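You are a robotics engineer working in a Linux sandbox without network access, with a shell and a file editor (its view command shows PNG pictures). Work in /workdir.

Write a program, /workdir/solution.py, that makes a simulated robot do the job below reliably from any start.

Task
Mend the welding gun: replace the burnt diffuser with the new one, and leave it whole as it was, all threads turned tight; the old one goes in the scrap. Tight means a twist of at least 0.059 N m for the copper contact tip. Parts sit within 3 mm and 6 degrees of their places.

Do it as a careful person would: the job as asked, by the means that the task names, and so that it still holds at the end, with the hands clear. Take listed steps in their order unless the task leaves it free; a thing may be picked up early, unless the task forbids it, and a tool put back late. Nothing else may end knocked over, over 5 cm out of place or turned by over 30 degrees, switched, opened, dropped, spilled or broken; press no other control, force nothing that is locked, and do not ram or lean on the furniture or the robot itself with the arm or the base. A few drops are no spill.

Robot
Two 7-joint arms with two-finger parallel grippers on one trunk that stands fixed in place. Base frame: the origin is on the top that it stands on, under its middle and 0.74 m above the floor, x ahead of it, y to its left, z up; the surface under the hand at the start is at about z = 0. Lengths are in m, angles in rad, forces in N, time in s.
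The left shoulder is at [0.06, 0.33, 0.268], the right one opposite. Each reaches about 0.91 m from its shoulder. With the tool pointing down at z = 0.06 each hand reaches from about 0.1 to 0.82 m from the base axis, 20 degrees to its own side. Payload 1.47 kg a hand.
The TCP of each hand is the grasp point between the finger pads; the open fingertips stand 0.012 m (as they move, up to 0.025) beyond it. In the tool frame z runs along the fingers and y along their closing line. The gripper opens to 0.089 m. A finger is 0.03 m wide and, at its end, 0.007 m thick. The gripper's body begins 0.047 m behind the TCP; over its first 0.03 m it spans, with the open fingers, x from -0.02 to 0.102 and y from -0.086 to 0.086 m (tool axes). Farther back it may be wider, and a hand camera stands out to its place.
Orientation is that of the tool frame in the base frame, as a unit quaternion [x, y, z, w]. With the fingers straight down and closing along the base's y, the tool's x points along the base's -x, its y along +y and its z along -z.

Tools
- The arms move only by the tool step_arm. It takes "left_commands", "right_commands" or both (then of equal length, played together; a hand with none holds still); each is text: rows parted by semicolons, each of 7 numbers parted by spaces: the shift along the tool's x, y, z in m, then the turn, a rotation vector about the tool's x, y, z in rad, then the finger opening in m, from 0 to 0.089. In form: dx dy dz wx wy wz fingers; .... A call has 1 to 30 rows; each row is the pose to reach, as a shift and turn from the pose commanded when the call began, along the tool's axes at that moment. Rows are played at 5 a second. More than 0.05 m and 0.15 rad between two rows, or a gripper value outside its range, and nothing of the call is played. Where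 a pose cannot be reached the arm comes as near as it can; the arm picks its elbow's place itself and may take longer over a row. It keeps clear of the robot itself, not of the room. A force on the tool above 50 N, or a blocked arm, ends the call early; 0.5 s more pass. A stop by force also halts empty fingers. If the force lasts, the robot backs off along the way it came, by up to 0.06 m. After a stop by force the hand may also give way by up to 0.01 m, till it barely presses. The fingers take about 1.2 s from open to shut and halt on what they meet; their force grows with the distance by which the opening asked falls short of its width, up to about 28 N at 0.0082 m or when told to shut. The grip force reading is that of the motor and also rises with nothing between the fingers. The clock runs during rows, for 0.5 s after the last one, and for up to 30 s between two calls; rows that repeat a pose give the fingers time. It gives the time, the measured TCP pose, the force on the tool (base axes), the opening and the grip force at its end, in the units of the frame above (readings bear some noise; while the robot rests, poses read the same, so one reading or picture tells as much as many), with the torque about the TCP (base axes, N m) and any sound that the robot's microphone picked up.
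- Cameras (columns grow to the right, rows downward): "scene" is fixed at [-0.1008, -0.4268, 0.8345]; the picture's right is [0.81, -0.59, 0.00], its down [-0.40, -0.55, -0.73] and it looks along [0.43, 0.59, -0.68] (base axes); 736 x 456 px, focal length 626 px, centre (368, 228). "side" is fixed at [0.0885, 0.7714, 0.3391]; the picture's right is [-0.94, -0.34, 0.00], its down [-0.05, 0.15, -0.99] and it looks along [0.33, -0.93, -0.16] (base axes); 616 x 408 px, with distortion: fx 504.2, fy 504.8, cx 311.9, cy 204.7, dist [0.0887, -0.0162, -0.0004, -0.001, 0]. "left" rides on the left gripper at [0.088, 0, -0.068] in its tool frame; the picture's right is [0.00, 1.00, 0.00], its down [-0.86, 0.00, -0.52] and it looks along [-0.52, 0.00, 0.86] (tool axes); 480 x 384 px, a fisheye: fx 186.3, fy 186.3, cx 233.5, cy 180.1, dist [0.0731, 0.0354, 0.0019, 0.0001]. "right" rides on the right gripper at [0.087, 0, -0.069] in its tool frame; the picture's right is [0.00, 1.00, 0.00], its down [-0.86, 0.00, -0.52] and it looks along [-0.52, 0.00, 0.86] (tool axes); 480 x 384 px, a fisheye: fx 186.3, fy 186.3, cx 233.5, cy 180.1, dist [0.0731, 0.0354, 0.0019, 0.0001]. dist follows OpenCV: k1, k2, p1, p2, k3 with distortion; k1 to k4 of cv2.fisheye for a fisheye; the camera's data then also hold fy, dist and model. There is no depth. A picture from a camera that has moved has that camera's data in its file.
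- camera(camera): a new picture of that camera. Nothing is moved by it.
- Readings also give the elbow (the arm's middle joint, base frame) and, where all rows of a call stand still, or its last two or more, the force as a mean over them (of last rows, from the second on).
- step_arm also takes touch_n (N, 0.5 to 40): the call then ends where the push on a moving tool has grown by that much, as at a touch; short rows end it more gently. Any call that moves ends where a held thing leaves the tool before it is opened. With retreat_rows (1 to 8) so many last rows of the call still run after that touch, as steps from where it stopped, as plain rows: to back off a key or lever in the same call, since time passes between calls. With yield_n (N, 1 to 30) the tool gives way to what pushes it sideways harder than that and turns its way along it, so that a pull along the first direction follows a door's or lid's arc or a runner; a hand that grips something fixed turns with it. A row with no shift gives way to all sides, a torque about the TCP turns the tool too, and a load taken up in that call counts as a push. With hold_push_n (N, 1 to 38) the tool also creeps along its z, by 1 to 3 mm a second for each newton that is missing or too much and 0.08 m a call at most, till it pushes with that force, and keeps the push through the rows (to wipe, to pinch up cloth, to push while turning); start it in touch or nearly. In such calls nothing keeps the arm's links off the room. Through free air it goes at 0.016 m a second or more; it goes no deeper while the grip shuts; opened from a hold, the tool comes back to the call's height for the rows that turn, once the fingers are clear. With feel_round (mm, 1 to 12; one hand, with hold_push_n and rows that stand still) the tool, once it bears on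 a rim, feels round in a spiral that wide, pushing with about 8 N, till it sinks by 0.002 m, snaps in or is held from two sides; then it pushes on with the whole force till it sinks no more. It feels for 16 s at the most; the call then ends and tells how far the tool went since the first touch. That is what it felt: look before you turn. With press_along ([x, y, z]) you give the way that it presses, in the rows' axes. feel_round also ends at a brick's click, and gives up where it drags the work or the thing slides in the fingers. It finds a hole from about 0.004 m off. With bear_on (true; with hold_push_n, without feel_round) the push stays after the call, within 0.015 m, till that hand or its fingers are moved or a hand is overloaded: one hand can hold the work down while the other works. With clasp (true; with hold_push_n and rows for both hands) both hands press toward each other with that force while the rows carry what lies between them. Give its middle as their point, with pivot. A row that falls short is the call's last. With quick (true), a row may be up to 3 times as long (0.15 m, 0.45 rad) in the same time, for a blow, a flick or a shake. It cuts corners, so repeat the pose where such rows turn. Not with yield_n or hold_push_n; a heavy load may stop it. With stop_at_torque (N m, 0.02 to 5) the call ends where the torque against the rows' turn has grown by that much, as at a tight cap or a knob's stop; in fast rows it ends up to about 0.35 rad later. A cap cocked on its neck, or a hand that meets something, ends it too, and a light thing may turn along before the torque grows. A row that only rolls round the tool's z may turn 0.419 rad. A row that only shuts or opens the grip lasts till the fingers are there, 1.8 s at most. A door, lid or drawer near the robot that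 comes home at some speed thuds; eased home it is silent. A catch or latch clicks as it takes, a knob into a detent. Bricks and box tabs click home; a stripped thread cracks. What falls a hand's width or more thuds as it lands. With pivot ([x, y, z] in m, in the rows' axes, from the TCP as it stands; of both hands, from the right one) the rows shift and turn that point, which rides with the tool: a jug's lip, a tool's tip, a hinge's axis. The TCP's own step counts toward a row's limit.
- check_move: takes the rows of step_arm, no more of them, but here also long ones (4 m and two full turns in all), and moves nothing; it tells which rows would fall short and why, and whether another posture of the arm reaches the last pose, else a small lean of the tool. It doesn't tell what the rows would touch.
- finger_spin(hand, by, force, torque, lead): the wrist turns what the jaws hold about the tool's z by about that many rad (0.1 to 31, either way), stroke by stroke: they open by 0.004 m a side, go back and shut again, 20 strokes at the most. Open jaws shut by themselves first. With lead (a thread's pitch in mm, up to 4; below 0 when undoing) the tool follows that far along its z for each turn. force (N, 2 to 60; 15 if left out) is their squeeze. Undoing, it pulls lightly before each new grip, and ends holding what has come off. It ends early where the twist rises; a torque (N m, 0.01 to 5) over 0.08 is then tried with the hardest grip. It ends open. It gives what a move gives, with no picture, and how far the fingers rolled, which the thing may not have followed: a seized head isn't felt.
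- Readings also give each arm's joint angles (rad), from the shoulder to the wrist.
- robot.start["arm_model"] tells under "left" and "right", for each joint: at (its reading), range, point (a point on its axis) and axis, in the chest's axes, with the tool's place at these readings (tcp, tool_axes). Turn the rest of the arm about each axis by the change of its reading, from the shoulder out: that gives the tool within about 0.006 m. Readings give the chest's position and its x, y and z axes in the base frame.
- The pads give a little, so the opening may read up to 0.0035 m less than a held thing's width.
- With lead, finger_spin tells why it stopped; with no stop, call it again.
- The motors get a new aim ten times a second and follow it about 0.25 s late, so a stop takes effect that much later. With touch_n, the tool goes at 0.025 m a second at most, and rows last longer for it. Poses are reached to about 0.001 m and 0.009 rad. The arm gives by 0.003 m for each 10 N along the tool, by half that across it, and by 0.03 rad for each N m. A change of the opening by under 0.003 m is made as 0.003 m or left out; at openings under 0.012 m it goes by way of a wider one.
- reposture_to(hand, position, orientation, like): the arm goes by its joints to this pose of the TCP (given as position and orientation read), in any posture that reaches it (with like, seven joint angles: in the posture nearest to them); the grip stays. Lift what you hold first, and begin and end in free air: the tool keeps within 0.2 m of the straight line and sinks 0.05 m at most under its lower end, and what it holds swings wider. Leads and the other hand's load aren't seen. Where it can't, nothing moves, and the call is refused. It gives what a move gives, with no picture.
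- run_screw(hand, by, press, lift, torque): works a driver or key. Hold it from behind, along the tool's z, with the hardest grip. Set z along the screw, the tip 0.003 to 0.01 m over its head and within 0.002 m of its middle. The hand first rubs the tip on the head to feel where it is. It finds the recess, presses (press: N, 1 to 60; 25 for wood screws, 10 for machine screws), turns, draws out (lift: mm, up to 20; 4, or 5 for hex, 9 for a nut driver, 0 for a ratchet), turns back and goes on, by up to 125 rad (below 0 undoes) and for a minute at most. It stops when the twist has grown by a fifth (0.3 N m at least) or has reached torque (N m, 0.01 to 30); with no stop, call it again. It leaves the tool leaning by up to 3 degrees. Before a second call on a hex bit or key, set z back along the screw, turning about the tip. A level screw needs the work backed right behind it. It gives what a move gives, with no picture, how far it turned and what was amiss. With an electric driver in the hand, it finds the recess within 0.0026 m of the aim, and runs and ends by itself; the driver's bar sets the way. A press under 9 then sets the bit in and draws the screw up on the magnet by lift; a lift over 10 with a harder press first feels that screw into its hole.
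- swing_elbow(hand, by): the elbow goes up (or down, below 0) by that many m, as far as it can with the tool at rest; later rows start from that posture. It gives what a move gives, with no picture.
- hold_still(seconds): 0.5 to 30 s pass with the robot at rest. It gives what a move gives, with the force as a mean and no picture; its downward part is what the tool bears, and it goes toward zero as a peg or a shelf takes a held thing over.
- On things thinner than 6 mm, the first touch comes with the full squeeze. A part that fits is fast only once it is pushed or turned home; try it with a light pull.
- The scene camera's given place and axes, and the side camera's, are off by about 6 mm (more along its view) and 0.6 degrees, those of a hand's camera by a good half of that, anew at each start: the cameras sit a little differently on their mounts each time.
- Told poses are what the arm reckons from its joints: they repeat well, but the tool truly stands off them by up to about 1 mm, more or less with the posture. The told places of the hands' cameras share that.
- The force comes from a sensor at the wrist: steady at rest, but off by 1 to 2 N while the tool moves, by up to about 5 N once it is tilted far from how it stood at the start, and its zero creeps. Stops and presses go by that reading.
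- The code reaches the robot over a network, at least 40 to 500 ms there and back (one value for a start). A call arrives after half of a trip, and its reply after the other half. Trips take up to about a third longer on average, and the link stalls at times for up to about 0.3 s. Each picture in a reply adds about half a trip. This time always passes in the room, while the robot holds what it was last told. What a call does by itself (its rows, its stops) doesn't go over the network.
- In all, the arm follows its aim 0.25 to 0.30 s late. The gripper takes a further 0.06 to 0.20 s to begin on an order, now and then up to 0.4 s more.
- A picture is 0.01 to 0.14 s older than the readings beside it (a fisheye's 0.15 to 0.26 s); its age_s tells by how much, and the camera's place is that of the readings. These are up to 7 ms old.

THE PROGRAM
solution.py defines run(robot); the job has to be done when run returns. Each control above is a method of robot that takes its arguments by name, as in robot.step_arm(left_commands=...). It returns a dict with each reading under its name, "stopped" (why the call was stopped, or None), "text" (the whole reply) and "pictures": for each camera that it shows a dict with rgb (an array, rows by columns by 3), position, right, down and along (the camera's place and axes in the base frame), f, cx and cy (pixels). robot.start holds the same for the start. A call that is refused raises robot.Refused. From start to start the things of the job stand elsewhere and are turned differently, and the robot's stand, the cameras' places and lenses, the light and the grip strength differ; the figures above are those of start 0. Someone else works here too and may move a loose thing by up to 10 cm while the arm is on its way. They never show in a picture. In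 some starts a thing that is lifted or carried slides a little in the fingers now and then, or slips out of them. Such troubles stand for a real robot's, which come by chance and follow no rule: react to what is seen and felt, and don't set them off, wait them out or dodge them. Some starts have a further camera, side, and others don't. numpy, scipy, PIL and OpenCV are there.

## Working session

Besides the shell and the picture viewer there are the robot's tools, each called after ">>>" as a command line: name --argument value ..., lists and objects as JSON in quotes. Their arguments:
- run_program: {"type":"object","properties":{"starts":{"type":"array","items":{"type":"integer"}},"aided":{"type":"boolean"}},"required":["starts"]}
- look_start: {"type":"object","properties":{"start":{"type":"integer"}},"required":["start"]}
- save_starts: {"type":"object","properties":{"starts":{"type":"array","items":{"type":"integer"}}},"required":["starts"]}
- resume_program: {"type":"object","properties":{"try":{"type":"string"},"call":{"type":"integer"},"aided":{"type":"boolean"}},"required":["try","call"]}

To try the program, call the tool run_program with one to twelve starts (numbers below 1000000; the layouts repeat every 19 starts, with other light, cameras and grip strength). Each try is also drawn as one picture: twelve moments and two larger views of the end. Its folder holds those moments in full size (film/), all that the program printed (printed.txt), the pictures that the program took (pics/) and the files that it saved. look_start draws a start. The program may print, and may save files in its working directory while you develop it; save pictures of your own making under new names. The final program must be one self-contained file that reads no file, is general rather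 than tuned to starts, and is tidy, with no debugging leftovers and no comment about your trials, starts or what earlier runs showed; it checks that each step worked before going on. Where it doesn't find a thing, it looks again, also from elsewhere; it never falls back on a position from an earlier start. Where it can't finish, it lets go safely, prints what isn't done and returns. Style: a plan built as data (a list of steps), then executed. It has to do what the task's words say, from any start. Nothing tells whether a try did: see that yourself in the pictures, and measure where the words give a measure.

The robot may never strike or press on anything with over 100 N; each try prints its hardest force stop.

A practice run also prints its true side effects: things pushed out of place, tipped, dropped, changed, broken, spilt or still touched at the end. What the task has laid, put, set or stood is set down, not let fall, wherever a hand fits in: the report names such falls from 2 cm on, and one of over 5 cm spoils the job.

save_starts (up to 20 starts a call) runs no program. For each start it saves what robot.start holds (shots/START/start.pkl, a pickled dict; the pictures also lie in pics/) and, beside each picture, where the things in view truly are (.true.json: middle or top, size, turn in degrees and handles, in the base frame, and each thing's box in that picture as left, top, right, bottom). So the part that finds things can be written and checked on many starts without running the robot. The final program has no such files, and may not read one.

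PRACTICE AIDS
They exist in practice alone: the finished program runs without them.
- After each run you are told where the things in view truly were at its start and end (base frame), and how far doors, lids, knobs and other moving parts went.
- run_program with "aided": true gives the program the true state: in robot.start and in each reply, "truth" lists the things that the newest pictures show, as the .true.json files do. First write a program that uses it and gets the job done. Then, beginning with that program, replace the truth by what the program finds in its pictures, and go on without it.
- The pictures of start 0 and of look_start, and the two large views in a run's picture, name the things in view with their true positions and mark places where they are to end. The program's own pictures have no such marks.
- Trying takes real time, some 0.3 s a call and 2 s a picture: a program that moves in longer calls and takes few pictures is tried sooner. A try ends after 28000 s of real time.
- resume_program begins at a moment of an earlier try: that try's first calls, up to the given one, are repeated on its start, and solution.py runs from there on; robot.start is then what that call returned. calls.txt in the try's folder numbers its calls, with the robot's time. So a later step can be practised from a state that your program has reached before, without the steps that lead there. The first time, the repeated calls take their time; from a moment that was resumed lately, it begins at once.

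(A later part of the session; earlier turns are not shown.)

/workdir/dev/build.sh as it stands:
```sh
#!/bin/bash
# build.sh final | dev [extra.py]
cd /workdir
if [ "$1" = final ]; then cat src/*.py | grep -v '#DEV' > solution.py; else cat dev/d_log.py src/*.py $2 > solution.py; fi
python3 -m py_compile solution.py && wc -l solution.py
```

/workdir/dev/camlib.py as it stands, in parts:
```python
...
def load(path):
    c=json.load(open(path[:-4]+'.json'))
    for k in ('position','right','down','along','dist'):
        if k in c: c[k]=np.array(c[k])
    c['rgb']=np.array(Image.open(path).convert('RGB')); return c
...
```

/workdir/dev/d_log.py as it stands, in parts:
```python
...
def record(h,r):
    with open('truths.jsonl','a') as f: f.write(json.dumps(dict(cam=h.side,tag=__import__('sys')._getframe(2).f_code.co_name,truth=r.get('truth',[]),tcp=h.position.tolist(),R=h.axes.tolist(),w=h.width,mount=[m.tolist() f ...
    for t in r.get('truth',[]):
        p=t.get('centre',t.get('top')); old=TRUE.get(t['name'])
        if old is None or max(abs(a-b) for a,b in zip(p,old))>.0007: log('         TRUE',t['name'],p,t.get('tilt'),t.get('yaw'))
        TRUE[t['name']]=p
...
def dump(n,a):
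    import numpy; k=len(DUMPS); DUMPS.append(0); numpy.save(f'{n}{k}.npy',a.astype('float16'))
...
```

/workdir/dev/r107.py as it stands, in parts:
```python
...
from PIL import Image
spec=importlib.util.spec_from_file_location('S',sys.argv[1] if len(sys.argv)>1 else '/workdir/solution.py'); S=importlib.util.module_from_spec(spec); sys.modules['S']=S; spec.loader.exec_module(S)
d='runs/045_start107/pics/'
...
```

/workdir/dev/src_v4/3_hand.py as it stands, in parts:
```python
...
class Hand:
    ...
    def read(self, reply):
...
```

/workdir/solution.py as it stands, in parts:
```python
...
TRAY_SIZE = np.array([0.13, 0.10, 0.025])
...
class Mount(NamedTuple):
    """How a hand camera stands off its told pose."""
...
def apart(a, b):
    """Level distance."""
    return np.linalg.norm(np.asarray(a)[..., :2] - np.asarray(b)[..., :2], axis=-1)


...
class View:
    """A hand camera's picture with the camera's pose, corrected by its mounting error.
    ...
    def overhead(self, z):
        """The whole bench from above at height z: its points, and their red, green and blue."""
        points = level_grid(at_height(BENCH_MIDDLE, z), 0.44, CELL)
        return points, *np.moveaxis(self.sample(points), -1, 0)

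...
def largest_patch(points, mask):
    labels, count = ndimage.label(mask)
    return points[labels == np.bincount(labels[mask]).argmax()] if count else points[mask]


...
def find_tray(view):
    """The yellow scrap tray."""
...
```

View /workdir/view/s117.png

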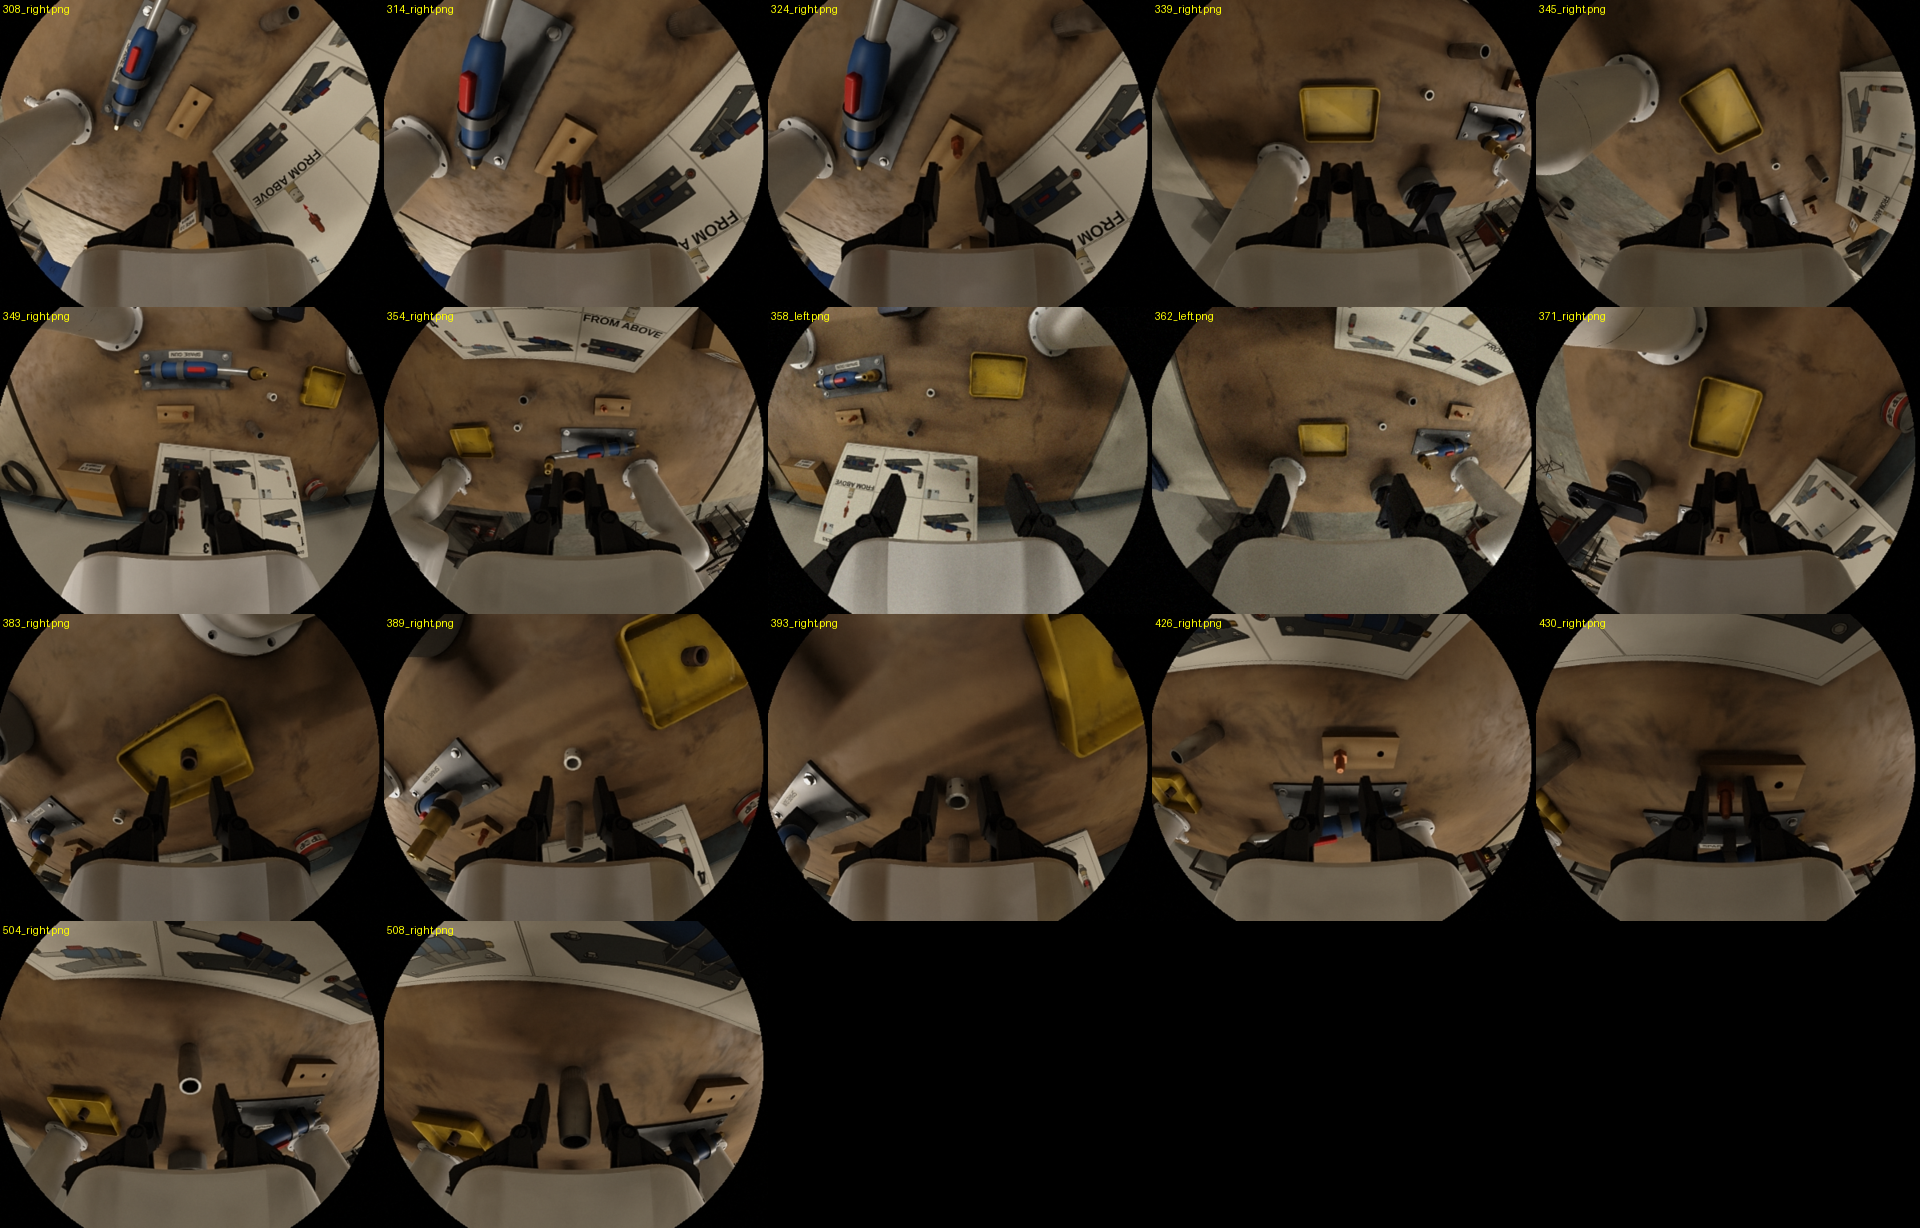

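View /workdir/view/s119.png

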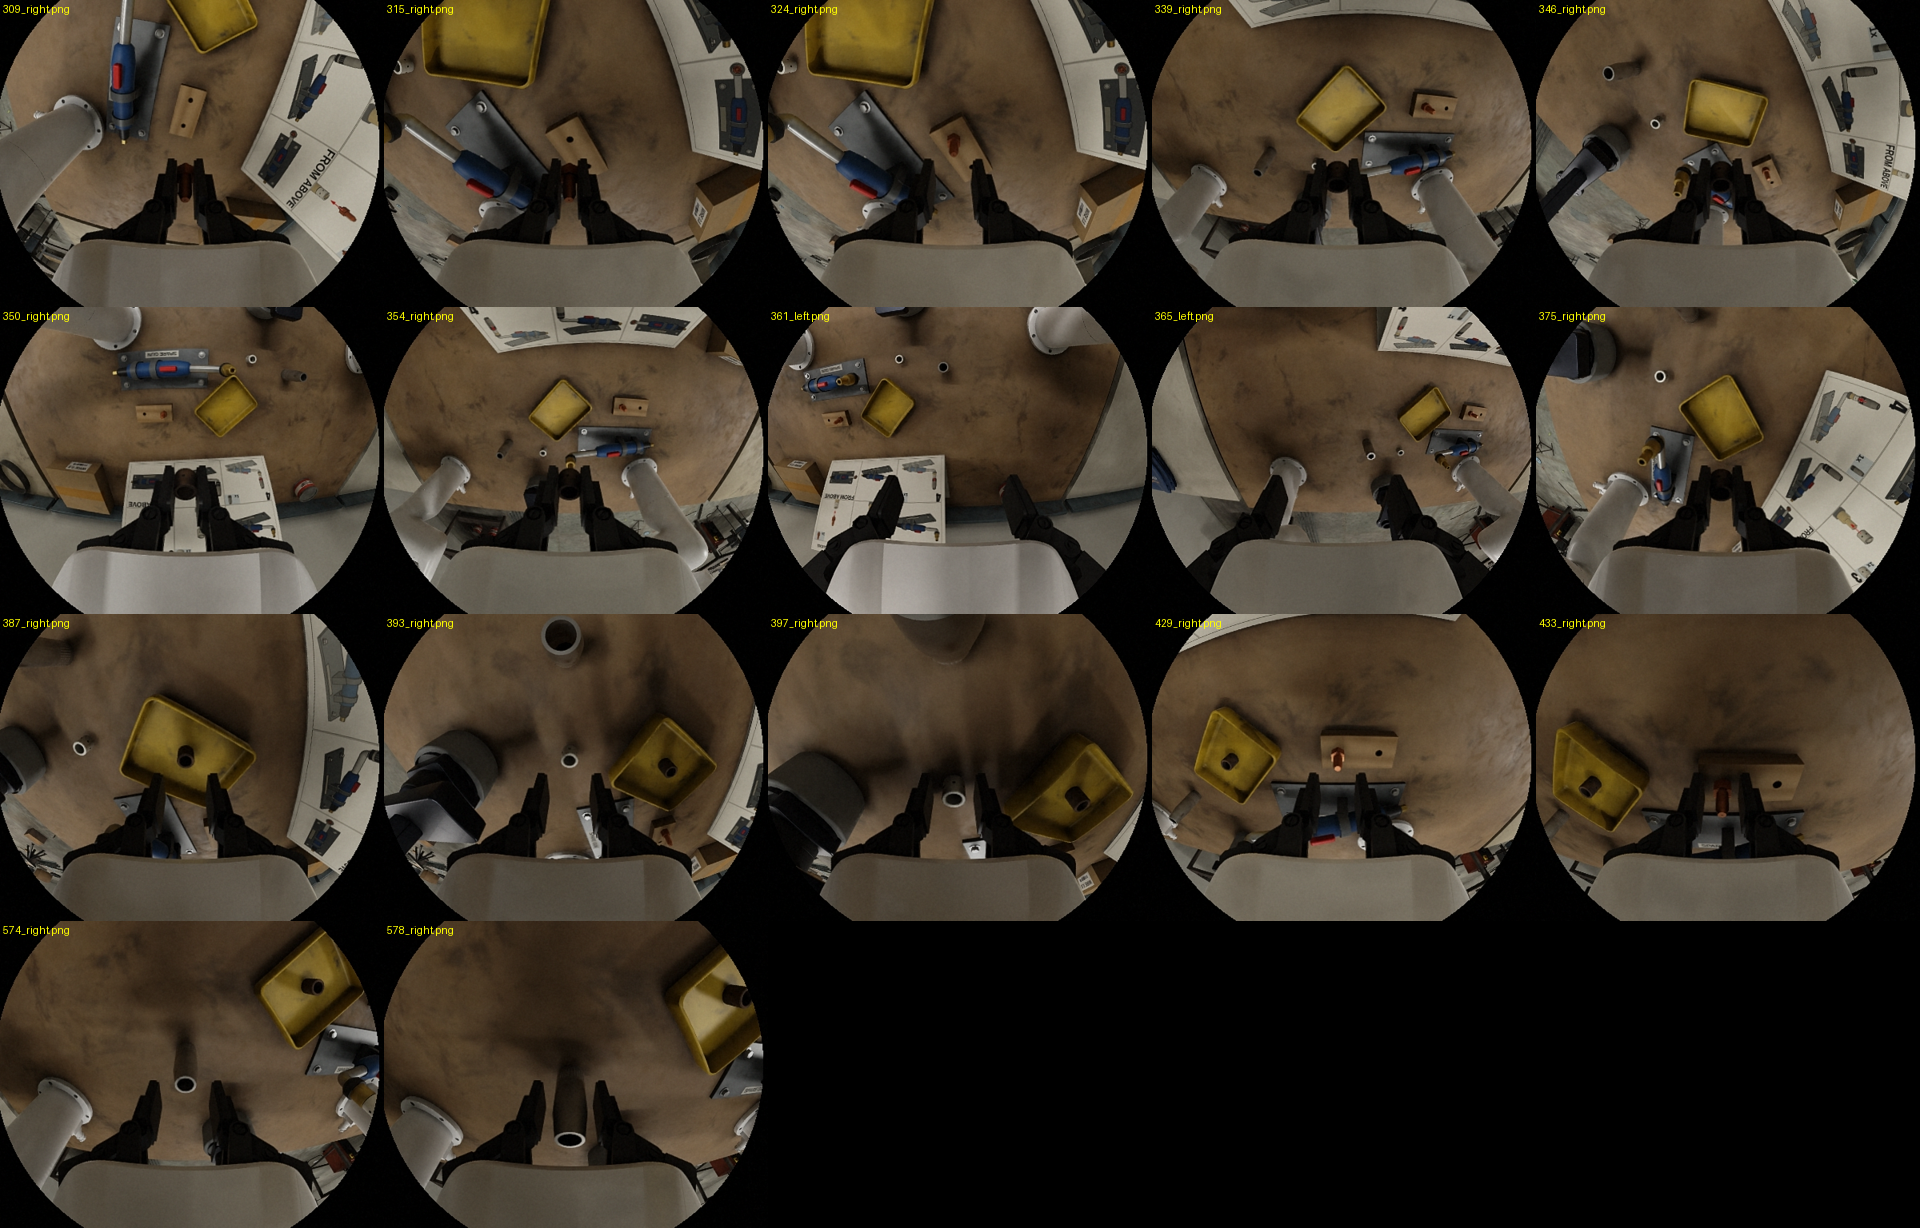

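```bash
cd /workdir && cat > dev/rtray.py <<'E'
import sys, json, glob, numpy as np, cv2
import importlib.util
from PIL import Image
spec=importlib.util.spec_from_file_location('S','/workdir/solution.py'); S=importlib.util.module_from_spec(spec); sys.modules['S']=S; spec.loader.exec_module(S)
def pic(f):
    j=json.load(open(f[:-4]+'.json')); j['rgb']=np.array(Image.open(f).convert('RGB'))
    for k in ('position','right','down','along'): j[k]=np.array(j[k])
    return j
num=lambda f:int(f.split('/')[-1].split('_')[0])
tiles=[]
for run,ns,mid in (('046_start117',(339,345,371),(.185,.2)),('046_start119',(339,346,375),(.263,-.073))):
    fs=sorted([f for f in glob.glob(f'runs/{run}/pics/*_right.png') if num(f)>0],key=num)
    tint=S.View(pic(fs[0]),S.Mount()).tint
    for n in ns:
        v=S.View(pic(f'runs/{run}/pics/{n}_right.png'),S.Mount(),tint)
        p,r,g,b=v.overhead(S.TRAY_SIZE[2])
        m=(g-b>0.4)&(g-r>-0.1)
        y=S.largest_patch(p,m); print(run,n,len(y),cv2.minAreaRect(y[:,:2].astype(np.float32)),S.find_tray(v))
        i,j=np.unravel_index(S.apart(p,np.array(mid)).argmin(),r.shape); sl=(slice(i-55,i+55),slice(j-55,j+55))
        rgb=np.clip(np.exp(np.stack([r,g,b],-1)+tint)-12,0,255)[sl]
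        t=np.vstack([rgb,np.repeat(np.clip((g-b)[sl]*255,0,255)[...,None],3,2),np.repeat(np.clip((g-r)[sl]*400+128,0,255)[...,None],3,2),np.repeat(m[sl][...,None]*255,3,2)])
        tiles.append(t)
Image.fromarray(np.hstack(tiles).astype(np.uint8)).resize((660*2,440*2),Image.NEAREST).save('view/tray.png')
E
python3 dev/rtray.py; cat dev/d_log.py; grep -n "#DEV" src/*.py | cut -c1-170
```

```text
046_start117 339 442 ((0.19200000166893005, 0.20100000500679016), (0.12600000202655792, 0.08799999952316284), 90.0) Spot(middle=array([0.192     , 0.20100001, 0.        ]), heading=np.float64(1.5707963267948966))
046_start117 345 586 ((0.16699999570846558, 0.20000000298023224), (0.11200001835823059, 0.05400000512599945), 90.0) None
046_start117 371 2746 ((0.18900001049041748, 0.20500001311302185), (0.12600000202655792, 0.09800000488758087), 90.0) Spot(middle=array([0.18900001, 0.20500001, 0.        ]), heading=np.float64(1.5707963267948966))
046_start119 339 359 ((0.2798518240451813, -0.03624884411692619), (0.06844405829906464, 0.1409788727760315), 77.66091918945312) None
046_start119 346 910 ((0.23708413541316986, -0.06716964393854141), (0.06269074976444244, 0.12894684076309204), 15.068486213684082) None
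046_start119 375 2526 ((0.2615000605583191, -0.06650000810623169), (0.09475228935480118, 0.12727923691272736), 45.00005340576172) Spot(middle=array([ 0.26150006, -0.06650001,  0.        ]), heading=np.float64(2.3561954222987262))
import json, pickle, time
LOG=open('log.txt','w'); JOB=[]; DROPS={}
def log(*a):
    import numpy
    with numpy.printoptions(precision=4,suppress=True,linewidth=200): print(*a,file=LOG,flush=True)
def record(h,r):
    with open('truths.jsonl','a') as f: f.write(json.dumps(dict(cam=h.side,tag=__import__('sys')._getframe(2).f_code.co_name,truth=r.get('truth',[]),tcp=h.position.tolist(),R=h.axes.tolist(),w=h.width,mount=[m.tolist() for m in h.mount],tint=None if h.tint is None else h.tint.tolist(),t=h.reply['t']))+'\n')
    for t in r.get('truth',[]):
        p=t.get('centre',t.get('top')); old=TRUE.get(t['name'])
        if old is None or max(abs(a-b) for a,b in zip(p,old))>.0007: log('         TRUE',t['name'],p,t.get('tilt'),t.get('yaw'))
        TRUE[t['name']]=p
TRUE={}
def dump(n,a):
    import numpy; k=len(DUMPS); DUMPS.append(0); numpy.save(f'{n}{k}.npy',a.astype('float16'))
DUMPS=[]
def begin(job,robot): JOB.append(job)
def sabotage(h): pass
src/1_view.py:87:        if weight: log('      bore', radius, near, round(float(score.max()), 2))  #DEV
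src/1_view.py:165:    log('   leaflet', edge, most)  #DEV
src/1_view.py:172:    log('   agreed', name, [(f.middle[:2].round(3).tolist(), round(float(np.degrees(f.heading)))) for f in finds])  #DEV
src/1_view.py:246:    log('      outline', part.name, lying, middle, axis, round(float(score), 2))  #DEV
src/3_hand.py:33:        self.reply = reply  #DEV
src/3_hand.py:34:        if reply.get('heard') or self.stopped: log('   ', side, reply['t'], self.position, self.width, self.force, reply.get('heard'), (self.stopped or '
src/3_hand.py:39:        record(self, reply)  #DEV
src/3_hand.py:83:        if "every row is in reach" not in reply["text"]: log('      no reach', self.side, pose, reply['text'][:200])  #DEV
src/3_hand.py:89:        sabotage(self)  #DEV
src/3_hand.py:103:            log(self.reply['text'][:500], self.joints)  #DEV
src/3_hand.py:137:        log('   reposture', self.joints, self.lean)  #DEV
src/3_hand.py:141:            log('      now', self.joints)  #DEV
src/3_hand.py:171:        log('   width', part.name, self.width)  #DEV
src/3_hand.py:209:                log('   feel', shift)  #DEV
src/3_hand.py:212:                log('   sunk', self.position - at_height(goal, rim), rim - goal[2])  #DEV
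src/3_hand.py:220:        log('      strain', self.position, self.force - rest_force, self.twist)  #DEV
src/4_job.py:37:            log('   pose', hand.side, 0, None, None)  #DEV
src/4_job.py:86:        log('   calib', side, len(views), mount, axis, misfit)  #DEV
src/4_job.py:111:            log('   axis', (hand.position - hand.gun) @ closing, hand.force)  #DEV
src/4_job.py:123:        log('   top', part.name, hand.position[2] - hand.feeler)  #DEV
src/4_job.py:176:        dump('likeness', likeness)  #DEV
src/4_job.py:179:            log('   candidate', point, likeness[tuple(np.round((point - points[0, 0])[:2] / CELL).astype(int))])  #DEV
src/4_job.py:196:        log('   stands', part.name, place.foot, foot)  #DEV
src/4_job.py:210:            log('   again', spot, found)  #DEV
src/4_job.py:309:                    log('   strokes', stroke + 1)  #DEV
src/4_job.py:426:                    log('   tight', stroke, (start - hand.yaw) / np.pi, hand.twist - rest_twist)  #DEV
src/4_job.py:440:            log('   feel', 0)  #DEV
src/4_job.py:454:            log('      press', hand.position, hand.force - rest_force)  #DEV
src/4_job.py:465:            log('bring', part.name, state.name, self.places[part].foot, 't', self.hand.reply['t'])  #DEV
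src/5_plan.py:32:            log('STEP', step.words)  #DEV
src/5_plan.py:36:            log('TROUBLE', trouble)  #DEV
src/5_plan.py:43:    begin(job, robot)  #DEV
```

View /workdir/view/tray.png

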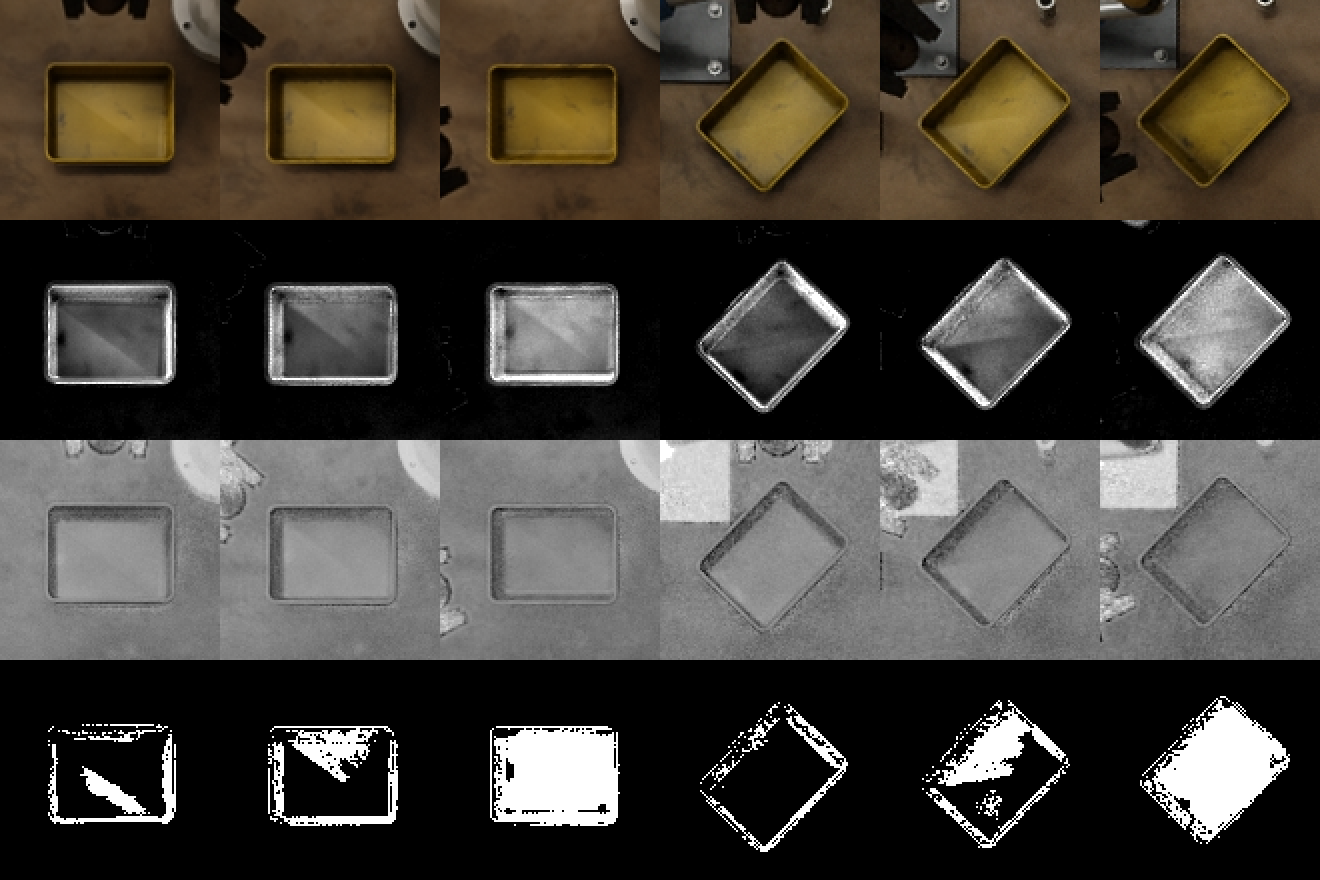

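```bash
cd /workdir && ls runs | wc -l && ls runs/*/truths.jsonl | wc -l && head -c 1500 runs/041*/truths.jsonl | head -20 | cut -c1-900 | head -3; nproc; cat > dev/etray.py <<'E'
import sys, json, glob, os, numpy as np, cv2, pickle
import importlib.util
from PIL import Image
from multiprocessing import Pool
from scipy import ndimage
spec=importlib.util.spec_from_file_location('S','/workdir/solution.py'); S=importlib.util.module_from_spec(spec); sys.modules['S']=S; spec.loader.exec_module(S)
def pic(f):
    j=json.load(open(f[:-4]+'.json')); j['rgb']=np.array(Image.open(f).convert('RGB'))
    for k in ('position','right','down','along'): j[k]=np.array(j[k])
    return j
num=lambda f:int(f.split('/')[-1].split('_')[0])
LAY={}
for f in glob.glob('runs/*/truths.jsonl'):
    st=int(f.split('start')[1].split('/')[0].split('_')[0])
    for l in open(f):
        for t in json.loads(l).get('truth',[]):
            if t['name']=='scrap': LAY.setdefault(st%19,(np.array(t['top']),t.get('yaw')))
        if st%19 in LAY: break
def fin(p,m):
    y=S.largest_patch(p,m)
    if len(y)<100: return None
    mid,size,ang=cv2.minAreaRect(y[:,:2].astype(np.float32))
    if np.abs(np.sort(size)[::-1]-S.TRAY_SIZE[:2]).max()>0.025: return None
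    return np.array(mid),ang+90*(size[0]<size[1])
V={'old':lambda r,g,b:(g-b>0.4)&(g-r>-0.1),
   '.4/-.25':lambda r,g,b:(g-b>0.4)&(g-r>-0.25),
   '.3/-.2':lambda r,g,b:(g-b>0.3)&(g-r>-0.2),
   '.25/-.1':lambda r,g,b:(g-b>0.25)&(g-r>-0.1),
   '.25/-.2':lambda r,g,b:(g-b>0.25)&(g-r>-0.2),
   '.3/none':lambda r,g,b:(g-b>0.3),
   'close':lambda r,g,b:ndimage.binary_closing((g-b>0.4)&(g-r>-0.1),iterations=2),
   '.3/-.15close':lambda r,g,b:ndimage.binary_closing((g-b>0.3)&(g-r>-0.15),iterations=1),
   }
def one(run):
    st=int(run.split('start')[1].split('_')[0]); mid,yaw=LAY[st%19]; out=[]; tint={}
    for f in sorted([f for f in glob.glob(run+'/pics/*.png') if num(f)>0],key=num):
        cam=f.split('_')[-1][:-4]
        if cam not in('left','right'): continue
        P=pic(f); first=cam not in tint
        if first: tint[cam]=S.View(P,S.Mount()).tint
        R=np.column_stack([P[k] for k in('right','down','along')]); 
        v=S.View(P,S.Mount(),tint[cam])
        # the TCP
        zt=0.86*P['along']-0.52*P['down']; xt=-0.52*P['along']-0.86*P['down']; tcp=P['position']-0.088*xt+0.068*zt
        near=S.apart(tcp,mid)<0.012 and tcp[2]>0.17
        tour=abs(tcp[2]-0.30)<0.006 and any(S.apart(tcp,w[1])<0.01 for w in S.VANTAGES)
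        if not(near or tour): continue
        p,r,g,b=v.overhead(S.TRAY_SIZE[2]); res={}
        for k,fn in V.items():
            x=fin(p,fn(r,g,b)); res[k]=None if x is None else (float(S.apart(x[0],mid)),float(abs((x[1]-yaw+90)%180-90)))
        out.append((f,'near' if near else 'tour',res))
    return out
if __name__=='__main__':
    runs=[r for r in sorted(glob.glob('runs/0[2-9]*_start*')) if int(r[5:8])>=29 and 'resum' not in r]
    with Pool(4) as P: res=sum(P.map(one,runs),[])
    pickle.dump(res,open('dev/etray.pkl','wb'))
    for kind in('near','tour'):
        rs=[r for r in res if r[1]==kind]; print(kind,len(rs))
        for k in V:
            ok=np.array([r[2][k] for r in rs if r[2][k]])
            print('  ',k,'miss',len(rs)-len(ok),'err mm p50/p99/max',(np.percentile(ok[:,0],[50,99,100])*1000).round(1),'deg',np.percentile(ok[:,1],[50,99,100]).round(1))
E
time python3 dev/etray.py
```

```text
199
141
2
near 76
   old miss 11 err mm p50/p99/max [ 4.9  9.8 10.6] deg [0.4 2.1 2.4]
   .4/-.25 miss 2 err mm p50/p99/max [4.1 9.2 9.2] deg [0.3 1.5 2. ]
   .3/-.2 miss 0 err mm p50/p99/max [3.8 8.8 9. ] deg [0.2 1.  1.2]
   .25/-.1 miss 0 err mm p50/p99/max [ 4.1 10.2 10.5] deg [0.3 3.1 4. ]
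   .25/-.2 miss 0 err mm p50/p99/max [3.6 9.  9.2] deg [0.3 1.6 1.8]
   .3/none miss 0 err mm p50/p99/max [3.8 8.8 9. ] deg [0.2 1.  1.2]
   close miss 1 err mm p50/p99/max [ 4.1  9.7 10.9] deg [0.3 1.4 2. ]
   .3/-.15close miss 1 err mm p50/p99/max [3.7 8.8 9. ] deg [0.2 1.3 1.5]
tour 1220
   old miss 97 err mm p50/p99/max [ 6.3 15.1 41.6] deg [ 0.5  3.9 49.6]
   .4/-.25 miss 36 err mm p50/p99/max [ 5.9 15.1 33. ] deg [ 0.3  2.4 37.5]
   .3/-.2 miss 78 err mm p50/p99/max [ 5.7 14.9 15.8] deg [0.3 2.  3. ]
   .25/-.1 miss 100 err mm p50/p99/max [ 5.4 14.3 19.8] deg [0.4 2.9 7.8]
   .25/-.2 miss 104 err mm p50/p99/max [ 5.4 14.6 15.8] deg [0.4 2.  2.9]
   .3/none miss 78 err mm p50/p99/max [ 5.7 14.9 15.8] deg [0.3 2.  3. ]
   close miss 47 err mm p50/p99/max [ 6.1 15.  29.1] deg [ 0.3  2.1 86. ]
   .3/-.15close miss 85 err mm p50/p99/max [ 5.6 14.9 15.8] deg [0.3 2.  3. ]head: cannot open 'runs/041*/truths.jsonl' for reading: No such file or directory

real	0m39.215s
user	1m12.194s
sys	0m4.149s
```

```bash
cd /workdir && python3 - <<'E'
s=open('dev/etray.py').read()
a=s.index("V={"); b=s.index("def one(")
s=s[:a]+"V={t:(lambda r,g,b,t=t:g-b>t) for t in (0.2,0.25,0.3,0.35,0.4,0.45,0.5,0.6)}\n"+s[b:]
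s+="""
    for seq in ((0.3,0.45),(0.3,0.4,0.5),(0.35,0.25,0.5),(0.4,0.25),(0.3,0.5),(0.25,0.4,0.6),(0.3,0.45,0.6)):
        for kind in('near','tour'):
            rs=[next((r[2][k] for k in seq if r[2][k]),None) for r in res if r[1]==kind]; ok=np.array([r for r in rs if r])
            print(seq,kind,'miss',len(rs)-len(ok),(np.percentile(ok[:,0],[50,99,100])*1000).round(1),'deg',np.percentile(ok[:,1],[50,99,100]).round(1))
"""
open('dev/etray2.py','w').write(s)
E
python3 dev/etray2.py
```

```text
near 76
   0.2 miss 0 err mm p50/p99/max [3.6 8.1 8.5] deg [0.2 1.3 1.4]
   0.25 miss 0 err mm p50/p99/max [3.6 9.  9.2] deg [0.3 1.6 1.8]
   0.3 miss 0 err mm p50/p99/max [3.8 8.8 9. ] deg [0.2 1.  1.2]
   0.35 miss 0 err mm p50/p99/max [4.1 9.2 9.3] deg [0.3 1.  1. ]
   0.4 miss 2 err mm p50/p99/max [4.1 9.2 9.2] deg [0.3 1.5 2. ]
   0.45 miss 1 err mm p50/p99/max [ 4.5 10.8 11.1] deg [0.3 3.3 7.1]
   0.5 miss 5 err mm p50/p99/max [ 4.2 10.  10.2] deg [0.3 3.7 5.4]
   0.6 miss 24 err mm p50/p99/max [ 3.8 21.4 31.7] deg [ 0.3 14.  26.5]
tour 1220
   0.2 miss 123 err mm p50/p99/max [ 5.2 14.2 15.5] deg [0.4 2.  4. ]
   0.25 miss 104 err mm p50/p99/max [ 5.4 14.6 15.8] deg [0.4 2.  2.9]
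   0.3 miss 78 err mm p50/p99/max [ 5.7 14.9 15.8] deg [0.3 2.  3. ]
   0.35 miss 50 err mm p50/p99/max [ 5.9 14.5 15.7] deg [0.3 2.  2.5]
   0.4 miss 36 err mm p50/p99/max [ 5.9 15.1 33. ] deg [ 0.3  2.4 37.5]
   0.45 miss 58 err mm p50/p99/max [ 6.  24.2 32.4] deg [ 0.4  4.2 38.1]
   0.5 miss 98 err mm p50/p99/max [ 6.2 31.  39.8] deg [ 0.4 35.6 38.6]
   0.6 miss 250 err mm p50/p99/max [ 6.7 29.7 33.4] deg [ 0.3 35.9 86.6]
(0.3, 0.45) near miss 0 [3.8 8.8 9. ] deg [0.2 1.  1.2]
(0.3, 0.45) tour miss 28 [ 5.8 15.  27.2] deg [0.3 2.  3. ]
(0.3, 0.4, 0.5) near miss 0 [3.8 8.8 9. ] deg [0.2 1.  1.2]
(0.3, 0.4, 0.5) tour miss 23 [ 5.8 15.  20.8] deg [0.3 2.  3. ]
(0.35, 0.25, 0.5) near miss 0 [4.1 9.2 9.3] deg [0.3 1.  1. ]
(0.35, 0.25, 0.5) tour miss 23 [ 5.9 15.  20.8] deg [0.3 2.  2.5]
(0.4, 0.25) near miss 0 [4.1 9.2 9.2] deg [0.3 1.5 2. ]
(0.4, 0.25) tour miss 32 [ 5.9 15.1 33. ] deg [ 0.3  2.4 37.5]
(0.3, 0.5) near miss 0 [3.8 8.8 9. ] deg [0.2 1.  1.2]
(0.3, 0.5) tour miss 23 [ 5.8 15.  20.8] deg [0.3 2.  3. ]
(0.25, 0.4, 0.6) near miss 0 [3.6 9.  9.2] deg [0.3 1.6 1.8]
(0.25, 0.4, 0.6) tour miss 12 [ 5.7 15.1 29.1] deg [0.4 2.  6.3]
(0.3, 0.45, 0.6) near miss 0 [3.8 8.8 9. ] deg [0.2 1.  1.2]
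(0.3, 0.45, 0.6) tour miss 10 [ 5.8 15.  29.1] deg [0.3 2.  6.3]
```

```bash
cd /workdir && cp solution.py dev/final_v5.py && bash dev/build.sh dev
```

```text
1399 solution.py
```

>>> run_program --starts '[107,119]' --aided true

```text
start 107: the program ran to its end; ended at 874 s after 610 calls; force stops 0; side effects: none; picture: runs/047_start107/film.png
truly, at the start (base frame, m): new diffuser middle [0.05, 0.18, 0.01], turned -100.0 degrees; copper contact tip middle [0.225, 0.05, 0.146], turned -90.0 degrees; gas nozzle middle [0.225, 0.05, 0.134], turned -90.0 degrees; scrap top [0.312, 0.12, 0.004], turned -143.0 degrees; tip rest middle [0.33, -0.1, 0.009], turned -90.0 degrees; leaflet middle [0.554, 0.007, 0.133], turned -95.0 degrees; scrap tray middle [0.312, 0.12, 0.013], turned -143.0 degrees
truly, at the end (base frame, m): new diffuser middle [0.226, 0.05, 0.124], turned -134.0 degrees; copper contact tip middle [0.225, 0.05, 0.146], turned -78.0 degrees; gas nozzle middle [0.225, 0.05, 0.134], turned -92.0 degrees; burnt diffuser middle [0.315, 0.121, 0.014], turned -130.0 degrees; scrap top [0.312, 0.12, 0.004], turned -143.0 degrees; welding wire carton middle [0.59, -0.41, 0.03], turned -94.0 degrees; tip dip tin middle [0.61, 0.45, 0.028], turned -78.0 degrees
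The gun is mended.

start 119: the program ran to its end; ended at 866 s after 515 calls; force stops 0; side effects: none; picture: runs/047_start119/film.png
truly, at the start (base frame, m): new diffuser middle [0.146, -0.022, 0.01], turned -135.0 degrees; copper contact tip middle [0.175, -0.1, 0.146], turned -90.0 degrees; gas nozzle middle [0.175, -0.1, 0.134], turned -90.0 degrees; scrap top [0.263, -0.073, 0.004], turned -44.0 degrees; leaflet middle [0.52, -0.133, 0.133], turned -87.0 degrees; welding wire carton middle [0.54, -0.56, 0.03], turned -94.0 degrees; scrap tray middle [0.263, -0.073, 0.013], turned -44.0 degrees
truly, at the end (base frame, m): new diffuser middle [0.175, -0.1, 0.124], turned 149.0 degrees; copper contact tip middle [0.175, -0.1, 0.146], turned -114.0 degrees; gas nozzle middle [0.175, -0.1, 0.134], turned -41.0 degrees; burnt diffuser middle [0.263, -0.07, 0.014], turned -16.0 degrees; scrap top [0.263, -0.073, 0.004], turned -44.0 degrees; tip rest middle [0.28, -0.25, 0.009], turned -90.0 degrees; welding wire carton middle [0.54, -0.56, 0.03], turned -94.0 degrees; tip dip tin middle [0.56, 0.3, 0.028], turned -78.0 degrees; leaflet middle [0.52, -0.133, 0.133], turned -87.0 degrees
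While trying to lift the burnt diffuser off and put it in the scrap: the scrap tray is not where it was.
The gun is mended.
```

```bash
cd /workdir && wc -l solution.py dev/final_v5.py && ls runs | tail -3; grep -n "STEP screw" -A22 runs/047_start119/log.txt | cut -c1-200; echo; grep -n "STEP push" -A75 runs/047_start107/log.txt | cut -c1-170 | tail -52; sed -n 385,440p runs/046_start119/calls.txt | tr '\n' ';'; cat dev/probe.py | head -40
```

```text
  1399 solution.py
  1350 dev/final_v5.py
  2749 total
046_start122
047_start107
047_start119
188:STEP screw the contact tip in tight
189-bring contact tip STANDING [ 0.2818 -0.2249  0.01  ] t 607.7
190-         TRUE new diffuser [0.175, -0.1, 0.124] 0 149.0
191-      outline contact tip False [ 0.2822 -0.2249  0.03  ] [0. 0. 1.] 0.95
192-   stands contact tip [ 0.2818 -0.2249  0.01  ] [ 0.2822 -0.2249  0.01  ]
193-      outline contact tip False [ 0.2812 -0.2249  0.03  ] [0. 0. 1.] 0.99
194-   stands contact tip [ 0.2822 -0.2249  0.01  ] [ 0.2812 -0.2249  0.01  ]
195-   width contact tip 0.0141
196-bring contact tip HELD None t 623.5
197-    right 638.2 [ 0.1752 -0.0959  0.1697] 0.0141 [-0.4  0.   0.4] None stopped in row 17 (right hand): the force on the tool changed by as mu
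198-    right 641.6 [ 0.1753 -0.1004  0.1689] 0.0141 [-1.8  0.1 -0.6] None stopped in row 4 (right hand): the force on the tool changed by as muc
199-   feel 0
200-    right 646.2 [ 0.1746 -0.1     0.1661] 0.0141 [-0.8 -0.5 -0.3] None stopped in row 3 (right hand): it sank and bears again, or is held fro
201-   sunk [-0.0006 -0.0002 -0.0036] 0.0006999999999999784
202-   width contact tip 0.0141
203-   width contact tip 0.0141
204-   width contact tip 0.0141
205-   width contact tip 0.0144
206-   width contact tip 0.0144
207-   width contact tip 0.0144
208-   width contact tip 0.0141
209-   width contact tip 0.0141
210-   width contact tip 0.0141

302-      strain [0.2243 0.0501 0.164 ] [-0.7  0.2  0.4] 0.03
303-      strain [0.224  0.0499 0.1626] [-1.3 -0.6  0.7] 0.04
304-      strain [0.2239 0.0497 0.1625] [-0.4 -0.9  0.9] 0.03
305-      strain [0.2238 0.0498 0.1618] [-1.2 -0.6  2.2] 0.03
306-      strain [0.2238 0.0499 0.1616] [-0.6  0.   3. ] 0.02
307-      strain [0.224 0.05  0.161] [-0.7 -0.8  3.4] 0.05
308-      strain [0.2241 0.0502 0.1607] [-0.7 -0.5  3.5] 0.07
309-      strain [0.2243 0.0499 0.1604] [-1.  -1.   5.5] 0.0
310-      strain [0.2242 0.0499 0.16  ] [-1.  -1.4  5.8] -0.01
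311-      strain [0.2238 0.0499 0.1599] [-0.3 -1.5  7.1] -0.02
312-      strain [0.2242 0.0497 0.1583] [-0.3 -1.5  5.1] 0.01
313-      strain [0.2238 0.0493 0.1571] [1.6 0.9 2.8] 0.04
314-      strain [0.2239 0.0497 0.1561] [ 1.1 -0.4  4.5] 0.07
315-      strain [0.2237 0.0498 0.1557] [ 0.6 -0.6  5.4] 0.09
316-      strain [0.2236 0.0499 0.1554] [0.4 1.  5. ] 0.1
317-      strain [0.2236 0.0499 0.1552] [ 0.6 -1.3  6.1] -0.05
318-      strain [0.2235 0.0497 0.1549] [-0.2 -0.1  7.2] -0.07
319-      strain [0.2235 0.0495 0.1546] [-0.2  0.2  6.8] -0.07
320-      strain [0.2235 0.0496 0.1542] [-0.1 -1.9  7.8] -0.03
321-      strain [0.2234 0.0495 0.1542] [-0.4 -0.8  8.7] 0.15
322-      strain [0.2235 0.0495 0.154 ] [-0.9 -1.3  9.6] 0.17
323-      strain [0.2234 0.0496 0.1537] [-1.4 -1.3 10.8] 0.17
324-      strain [0.2233 0.0495 0.1534] [-1.6 -0.2 10.8] 0.18
325-      strain [0.2235 0.0497 0.153 ] [ 0.  -1.4 11.8] -0.08
326-      strain [0.2238 0.0495 0.1529] [-0.7 -0.1 11.6] -0.12
327-      strain [0.2238 0.0495 0.1527] [-0.5 -1.6 12.9] -0.03
328-      strain [0.2241 0.0493 0.1512] [-0.4  0.4 10.1] -0.08
329-      strain [0.2237 0.0495 0.1502] [ 0.   0.4 10.9] 0.14
330-    right 828.7 [0.2236 0.0499 0.1493] 0.0253 [0.4 0.7 8.9] snap 
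331-      strain [0.2236 0.0499 0.1493] [0.3 0.6 9.5] 0.13
332-    right 841.2 [0.225  0.0506 0.1949] 0.0 [-0.3  0.1  0.6] None stopped in row 23 (right hand): the force on the tool changed by as mu
333-   top gas nozzle 0.17029999999999998
334-      press [0.2251 0.0506 0.1949] [0.3 0.3 2. ]
335-      press [0.2251 0.051  0.1948] [-0.7 -1.3  5.4]
336-      press [0.2251 0.051  0.1948] [ 0.2 -0.3  6.7]
337-      press [0.2249 0.0515 0.1948] [-0.9 -1.   9.9]
338-      press [0.2249 0.0514 0.1948] [-1.4 -0.6 11.8]
339-      press [0.2245 0.051  0.1946] [-1.3  0.2 14.2]
340-      press [0.2247 0.0508 0.1944] [-2.7 -1.2 16.5]
341-      press [0.2248 0.0508 0.1944] [-3.2 -2.2 18.7]
342-      press [0.2248 0.0508 0.1943] [-4.1 -4.1 22.8]
343-      press [0.2248 0.0508 0.1943] [-4.4 -5.  24.6]
344-      press [0.2247 0.0508 0.1943] [-3.6 -6.1 27.6]
345-      press [0.2247 0.0509 0.1943] [-3.7 -7.2 29.6]
346-      press [0.2247 0.0508 0.1943] [-4.9 -6.9 32.8]
347-      press [0.2247 0.0509 0.1943] [-5.5 -7.6 34.6]
348-    right 866.3 [0.2249 0.0503 0.1945] 0.0 [-0.5 -0.2  0.8] None stopped in row 23 (right hand): the force on the tool changed by as mu
349-   top gas nozzle 0.1699
350-bring gas nozzle HOME None t 866.3
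351-STEP draw the hands clear
352-   reposture [0.773, -0.911, -0.616, 2.192, -0.48, 1.742, -1.543] 0.0
353-      now [-0.131, -0.653, -0.126, 2.231, -0.073, 1.562, -2.053]
385 627.8 s camera;386 628.8 s step_arm;387 630.6 s step_arm;388 631.9 s step_arm;389 633.9 s step_arm;390 638.6 s step_arm;391 640.3 s step_arm;392 641.5 s step_arm;393 642.4 s step_arm;394 646.6 s step_arm;395 647.5 s step_arm;396 648.7 s step_arm;397 650.2 s step_arm;398 655.0 s step_arm;399 655.9 s step_arm;400 656.9 s step_arm;401 658.0 s step_arm;402 665.9 s step_arm;403 666.9 s step_arm;404 667.8 s step_arm;405 669.0 s step_arm;406 675.7 s step_arm;407 676.7 s step_arm;408 677.6 s step_arm;409 678.8 s step_arm;410 696.2 s step_arm;411 697.1 s step_arm;412 698.0 s step_arm;413 699.4 s step_arm;414 709.5 s step_arm;415 711.0 s step_arm;416 712.6 s step_arm;417 717.3 s step_arm;418 719.1 s step_arm;419 720.2 s step_arm;420 723.1 s step_arm;421 724.9 s step_arm;422 727.2 s step_arm;423 728.8 s step_arm;424 731.1 s step_arm;425 732.1 s step_arm;426 733.8 s step_arm;427 736.1 s step_arm;428 738.1 s step_arm;429 740.5 s step_arm;430 741.5 s step_arm;431 743.2 s step_arm;432 745.5 s step_arm;433 747.1 s step_arm;434 749.4 s step_arm;435 750.4 s step_arm;436 752.1 s step_arm;437 754.5 s step_arm;438 756.0 s step_arm;439 758.3 s step_arm;440 759.3 s step_arm;def run(robot):
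    s=robot.start
    print(s.get('text','')[:0], {k:s.get(k) for k in ('t','left_position','left_force','left_grip_width','right_position','right_force','right_grip_width','stopped','heard')})
    seen={}
    for c in ('left','right','scene'):
        r=robot.camera(camera=c)
        for t in r.get('truth',[]):
            if t['name'] in ('new diffuser','gas nozzle','copper contact tip','burnt diffuser'): seen[t['name']]=(t.get('centre'),t.get('tilt'))
    print(seen)
```

```bash
cd /workdir && python3 - <<'E'
import glob,re,numpy as np
rows=[]
for f in sorted(glob.glob('runs/0[2-9]*/log.txt')):
    L=open(f).read().split('\n'); step=None; feels=0
    for i,l in enumerate(L):
        if l.startswith('STEP'): step=l[5:]; feels=0
        if l.strip().startswith('feel'): feels+=1
        if l.strip().startswith('sunk') and step and step.startswith('screw'):
            v=[float(x) for x in re.findall(r'-?\d+\.\d*(?:e-?\d+)?',l)]
            rows.append((f[5:18],feels,v[2]*1000,v[3]*1000,(v[2]+v[3])*1000)); feels=0
a=np.array([r[1:] for r in rows]); print(len(a))
for k,n in enumerate(('feels','sunk','rim-goal','abs')): print(n,np.percentile(a[:,k],[0,5,25,50,75,95,100]).round(1))
print([ (r[0],r[1],round(r[2],1),round(r[3],1)) for r in rows if r[1]>1 or r[2]>-3.4])
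print(np.histogram(a[:,1],bins=np.arange(-8,-2.9,.25)))
E
cp dev/probe.py solution.py
```

```text
62
feels [0.  0.  0.  0.5 1.  1.  4. ]
sunk [-7.5 -5.9 -5.6 -4.  -3.7 -3.6 -3.4]
rim-goal [ -0.6  -0.3   0.2   0.8 165.4 167.7 169.4]
abs [ -6.8  -4.2  -3.7  -2.9 159.7 162.  163.8]
[('040_start87/l', 4, -5.7, 7.5), ('040_start87/l', 2, -5.8, -0.1)]
(array([ 0,  0,  1,  0,  0,  0,  0,  0,  8, 15,  2,  0,  0,  0,  0,  3, 16,
       15,  2,  0]), array([-8.  , -7.75, -7.5 , -7.25, -7.  , -6.75, -6.5 , -6.25, -6.  ,
       -5.75, -5.5 , -5.25, -5.  , -4.75, -4.5 , -4.25, -4.  , -3.75,
       -3.5 , -3.25, -3.  ]))
```

>>> resume_program --try "046_start119" --call 394 --aided true

```text
start 119: the program ran to its end; ended at 648 s after 3 calls; force stops 0; side effects: contact tip is still touched; picture: runs/048_start119/film.png
truly, at the start (base frame, m): new diffuser middle [0.146, -0.022, 0.01], turned -135.0 degrees; copper contact tip middle [0.175, -0.1, 0.146], turned -90.0 degrees; gas nozzle middle [0.175, -0.1, 0.134], turned -90.0 degrees; scrap top [0.263, -0.073, 0.004], turned -44.0 degrees; leaflet middle [0.52, -0.133, 0.133], turned -87.0 degrees; welding wire carton middle [0.54, -0.56, 0.03], turned -94.0 degrees; scrap tray middle [0.263, -0.073, 0.013], turned -44.0 degrees
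truly, at the end (base frame, m): new diffuser middle [0.175, -0.1, 0.124], turned 143.0 degrees; copper contact tip middle [0.176, -0.096, 0.154], turned 150.0 degrees; gas nozzle middle [0.17, 0.081, 0.036], turned -60.0 degrees; burnt diffuser middle [0.264, -0.068, 0.014], turned -3.0 degrees; scrap top [0.263, -0.073, 0.004], turned -44.0 degrees; scrap tray middle [0.263, -0.073, 0.013], turned -44.0 degrees; tip rest middle [0.28, -0.249, 0.009], turned -90.0 degrees; leaflet middle [0.52, -0.133, 0.133], turned -87.0 degrees; tip dip tin middle [0.56, 0.3, 0.028], turned -78.0 degrees
 {'t': 646.6, 'left_position': [0.3296, 0.4201, 0.3598], 'left_force': [0.0, -0.1, 0.0], 'left_grip_width': 0.0889, 'right_position': [0.175, -0.0961, 0.1692], 'right_force': [-0.5, -0.2, 0.1], 'right_grip_width': 0.0141, 'stopped': "stopped in row 17 (right hand): the force on the tool changed by as much as was asked; the commanded pose now lies on the row's line, as far along as the tool got", 'heard': None}
{'new diffuser': ([0.175, -0.1, 0.124], 0), 'copper contact tip': ([0.176, -0.096, 0.154], 0), 'gas nozzle': ([0.17, 0.081, 0.036], 0), 'burnt diffuser': ([0.264, -0.068, 0.014], 0)}
```

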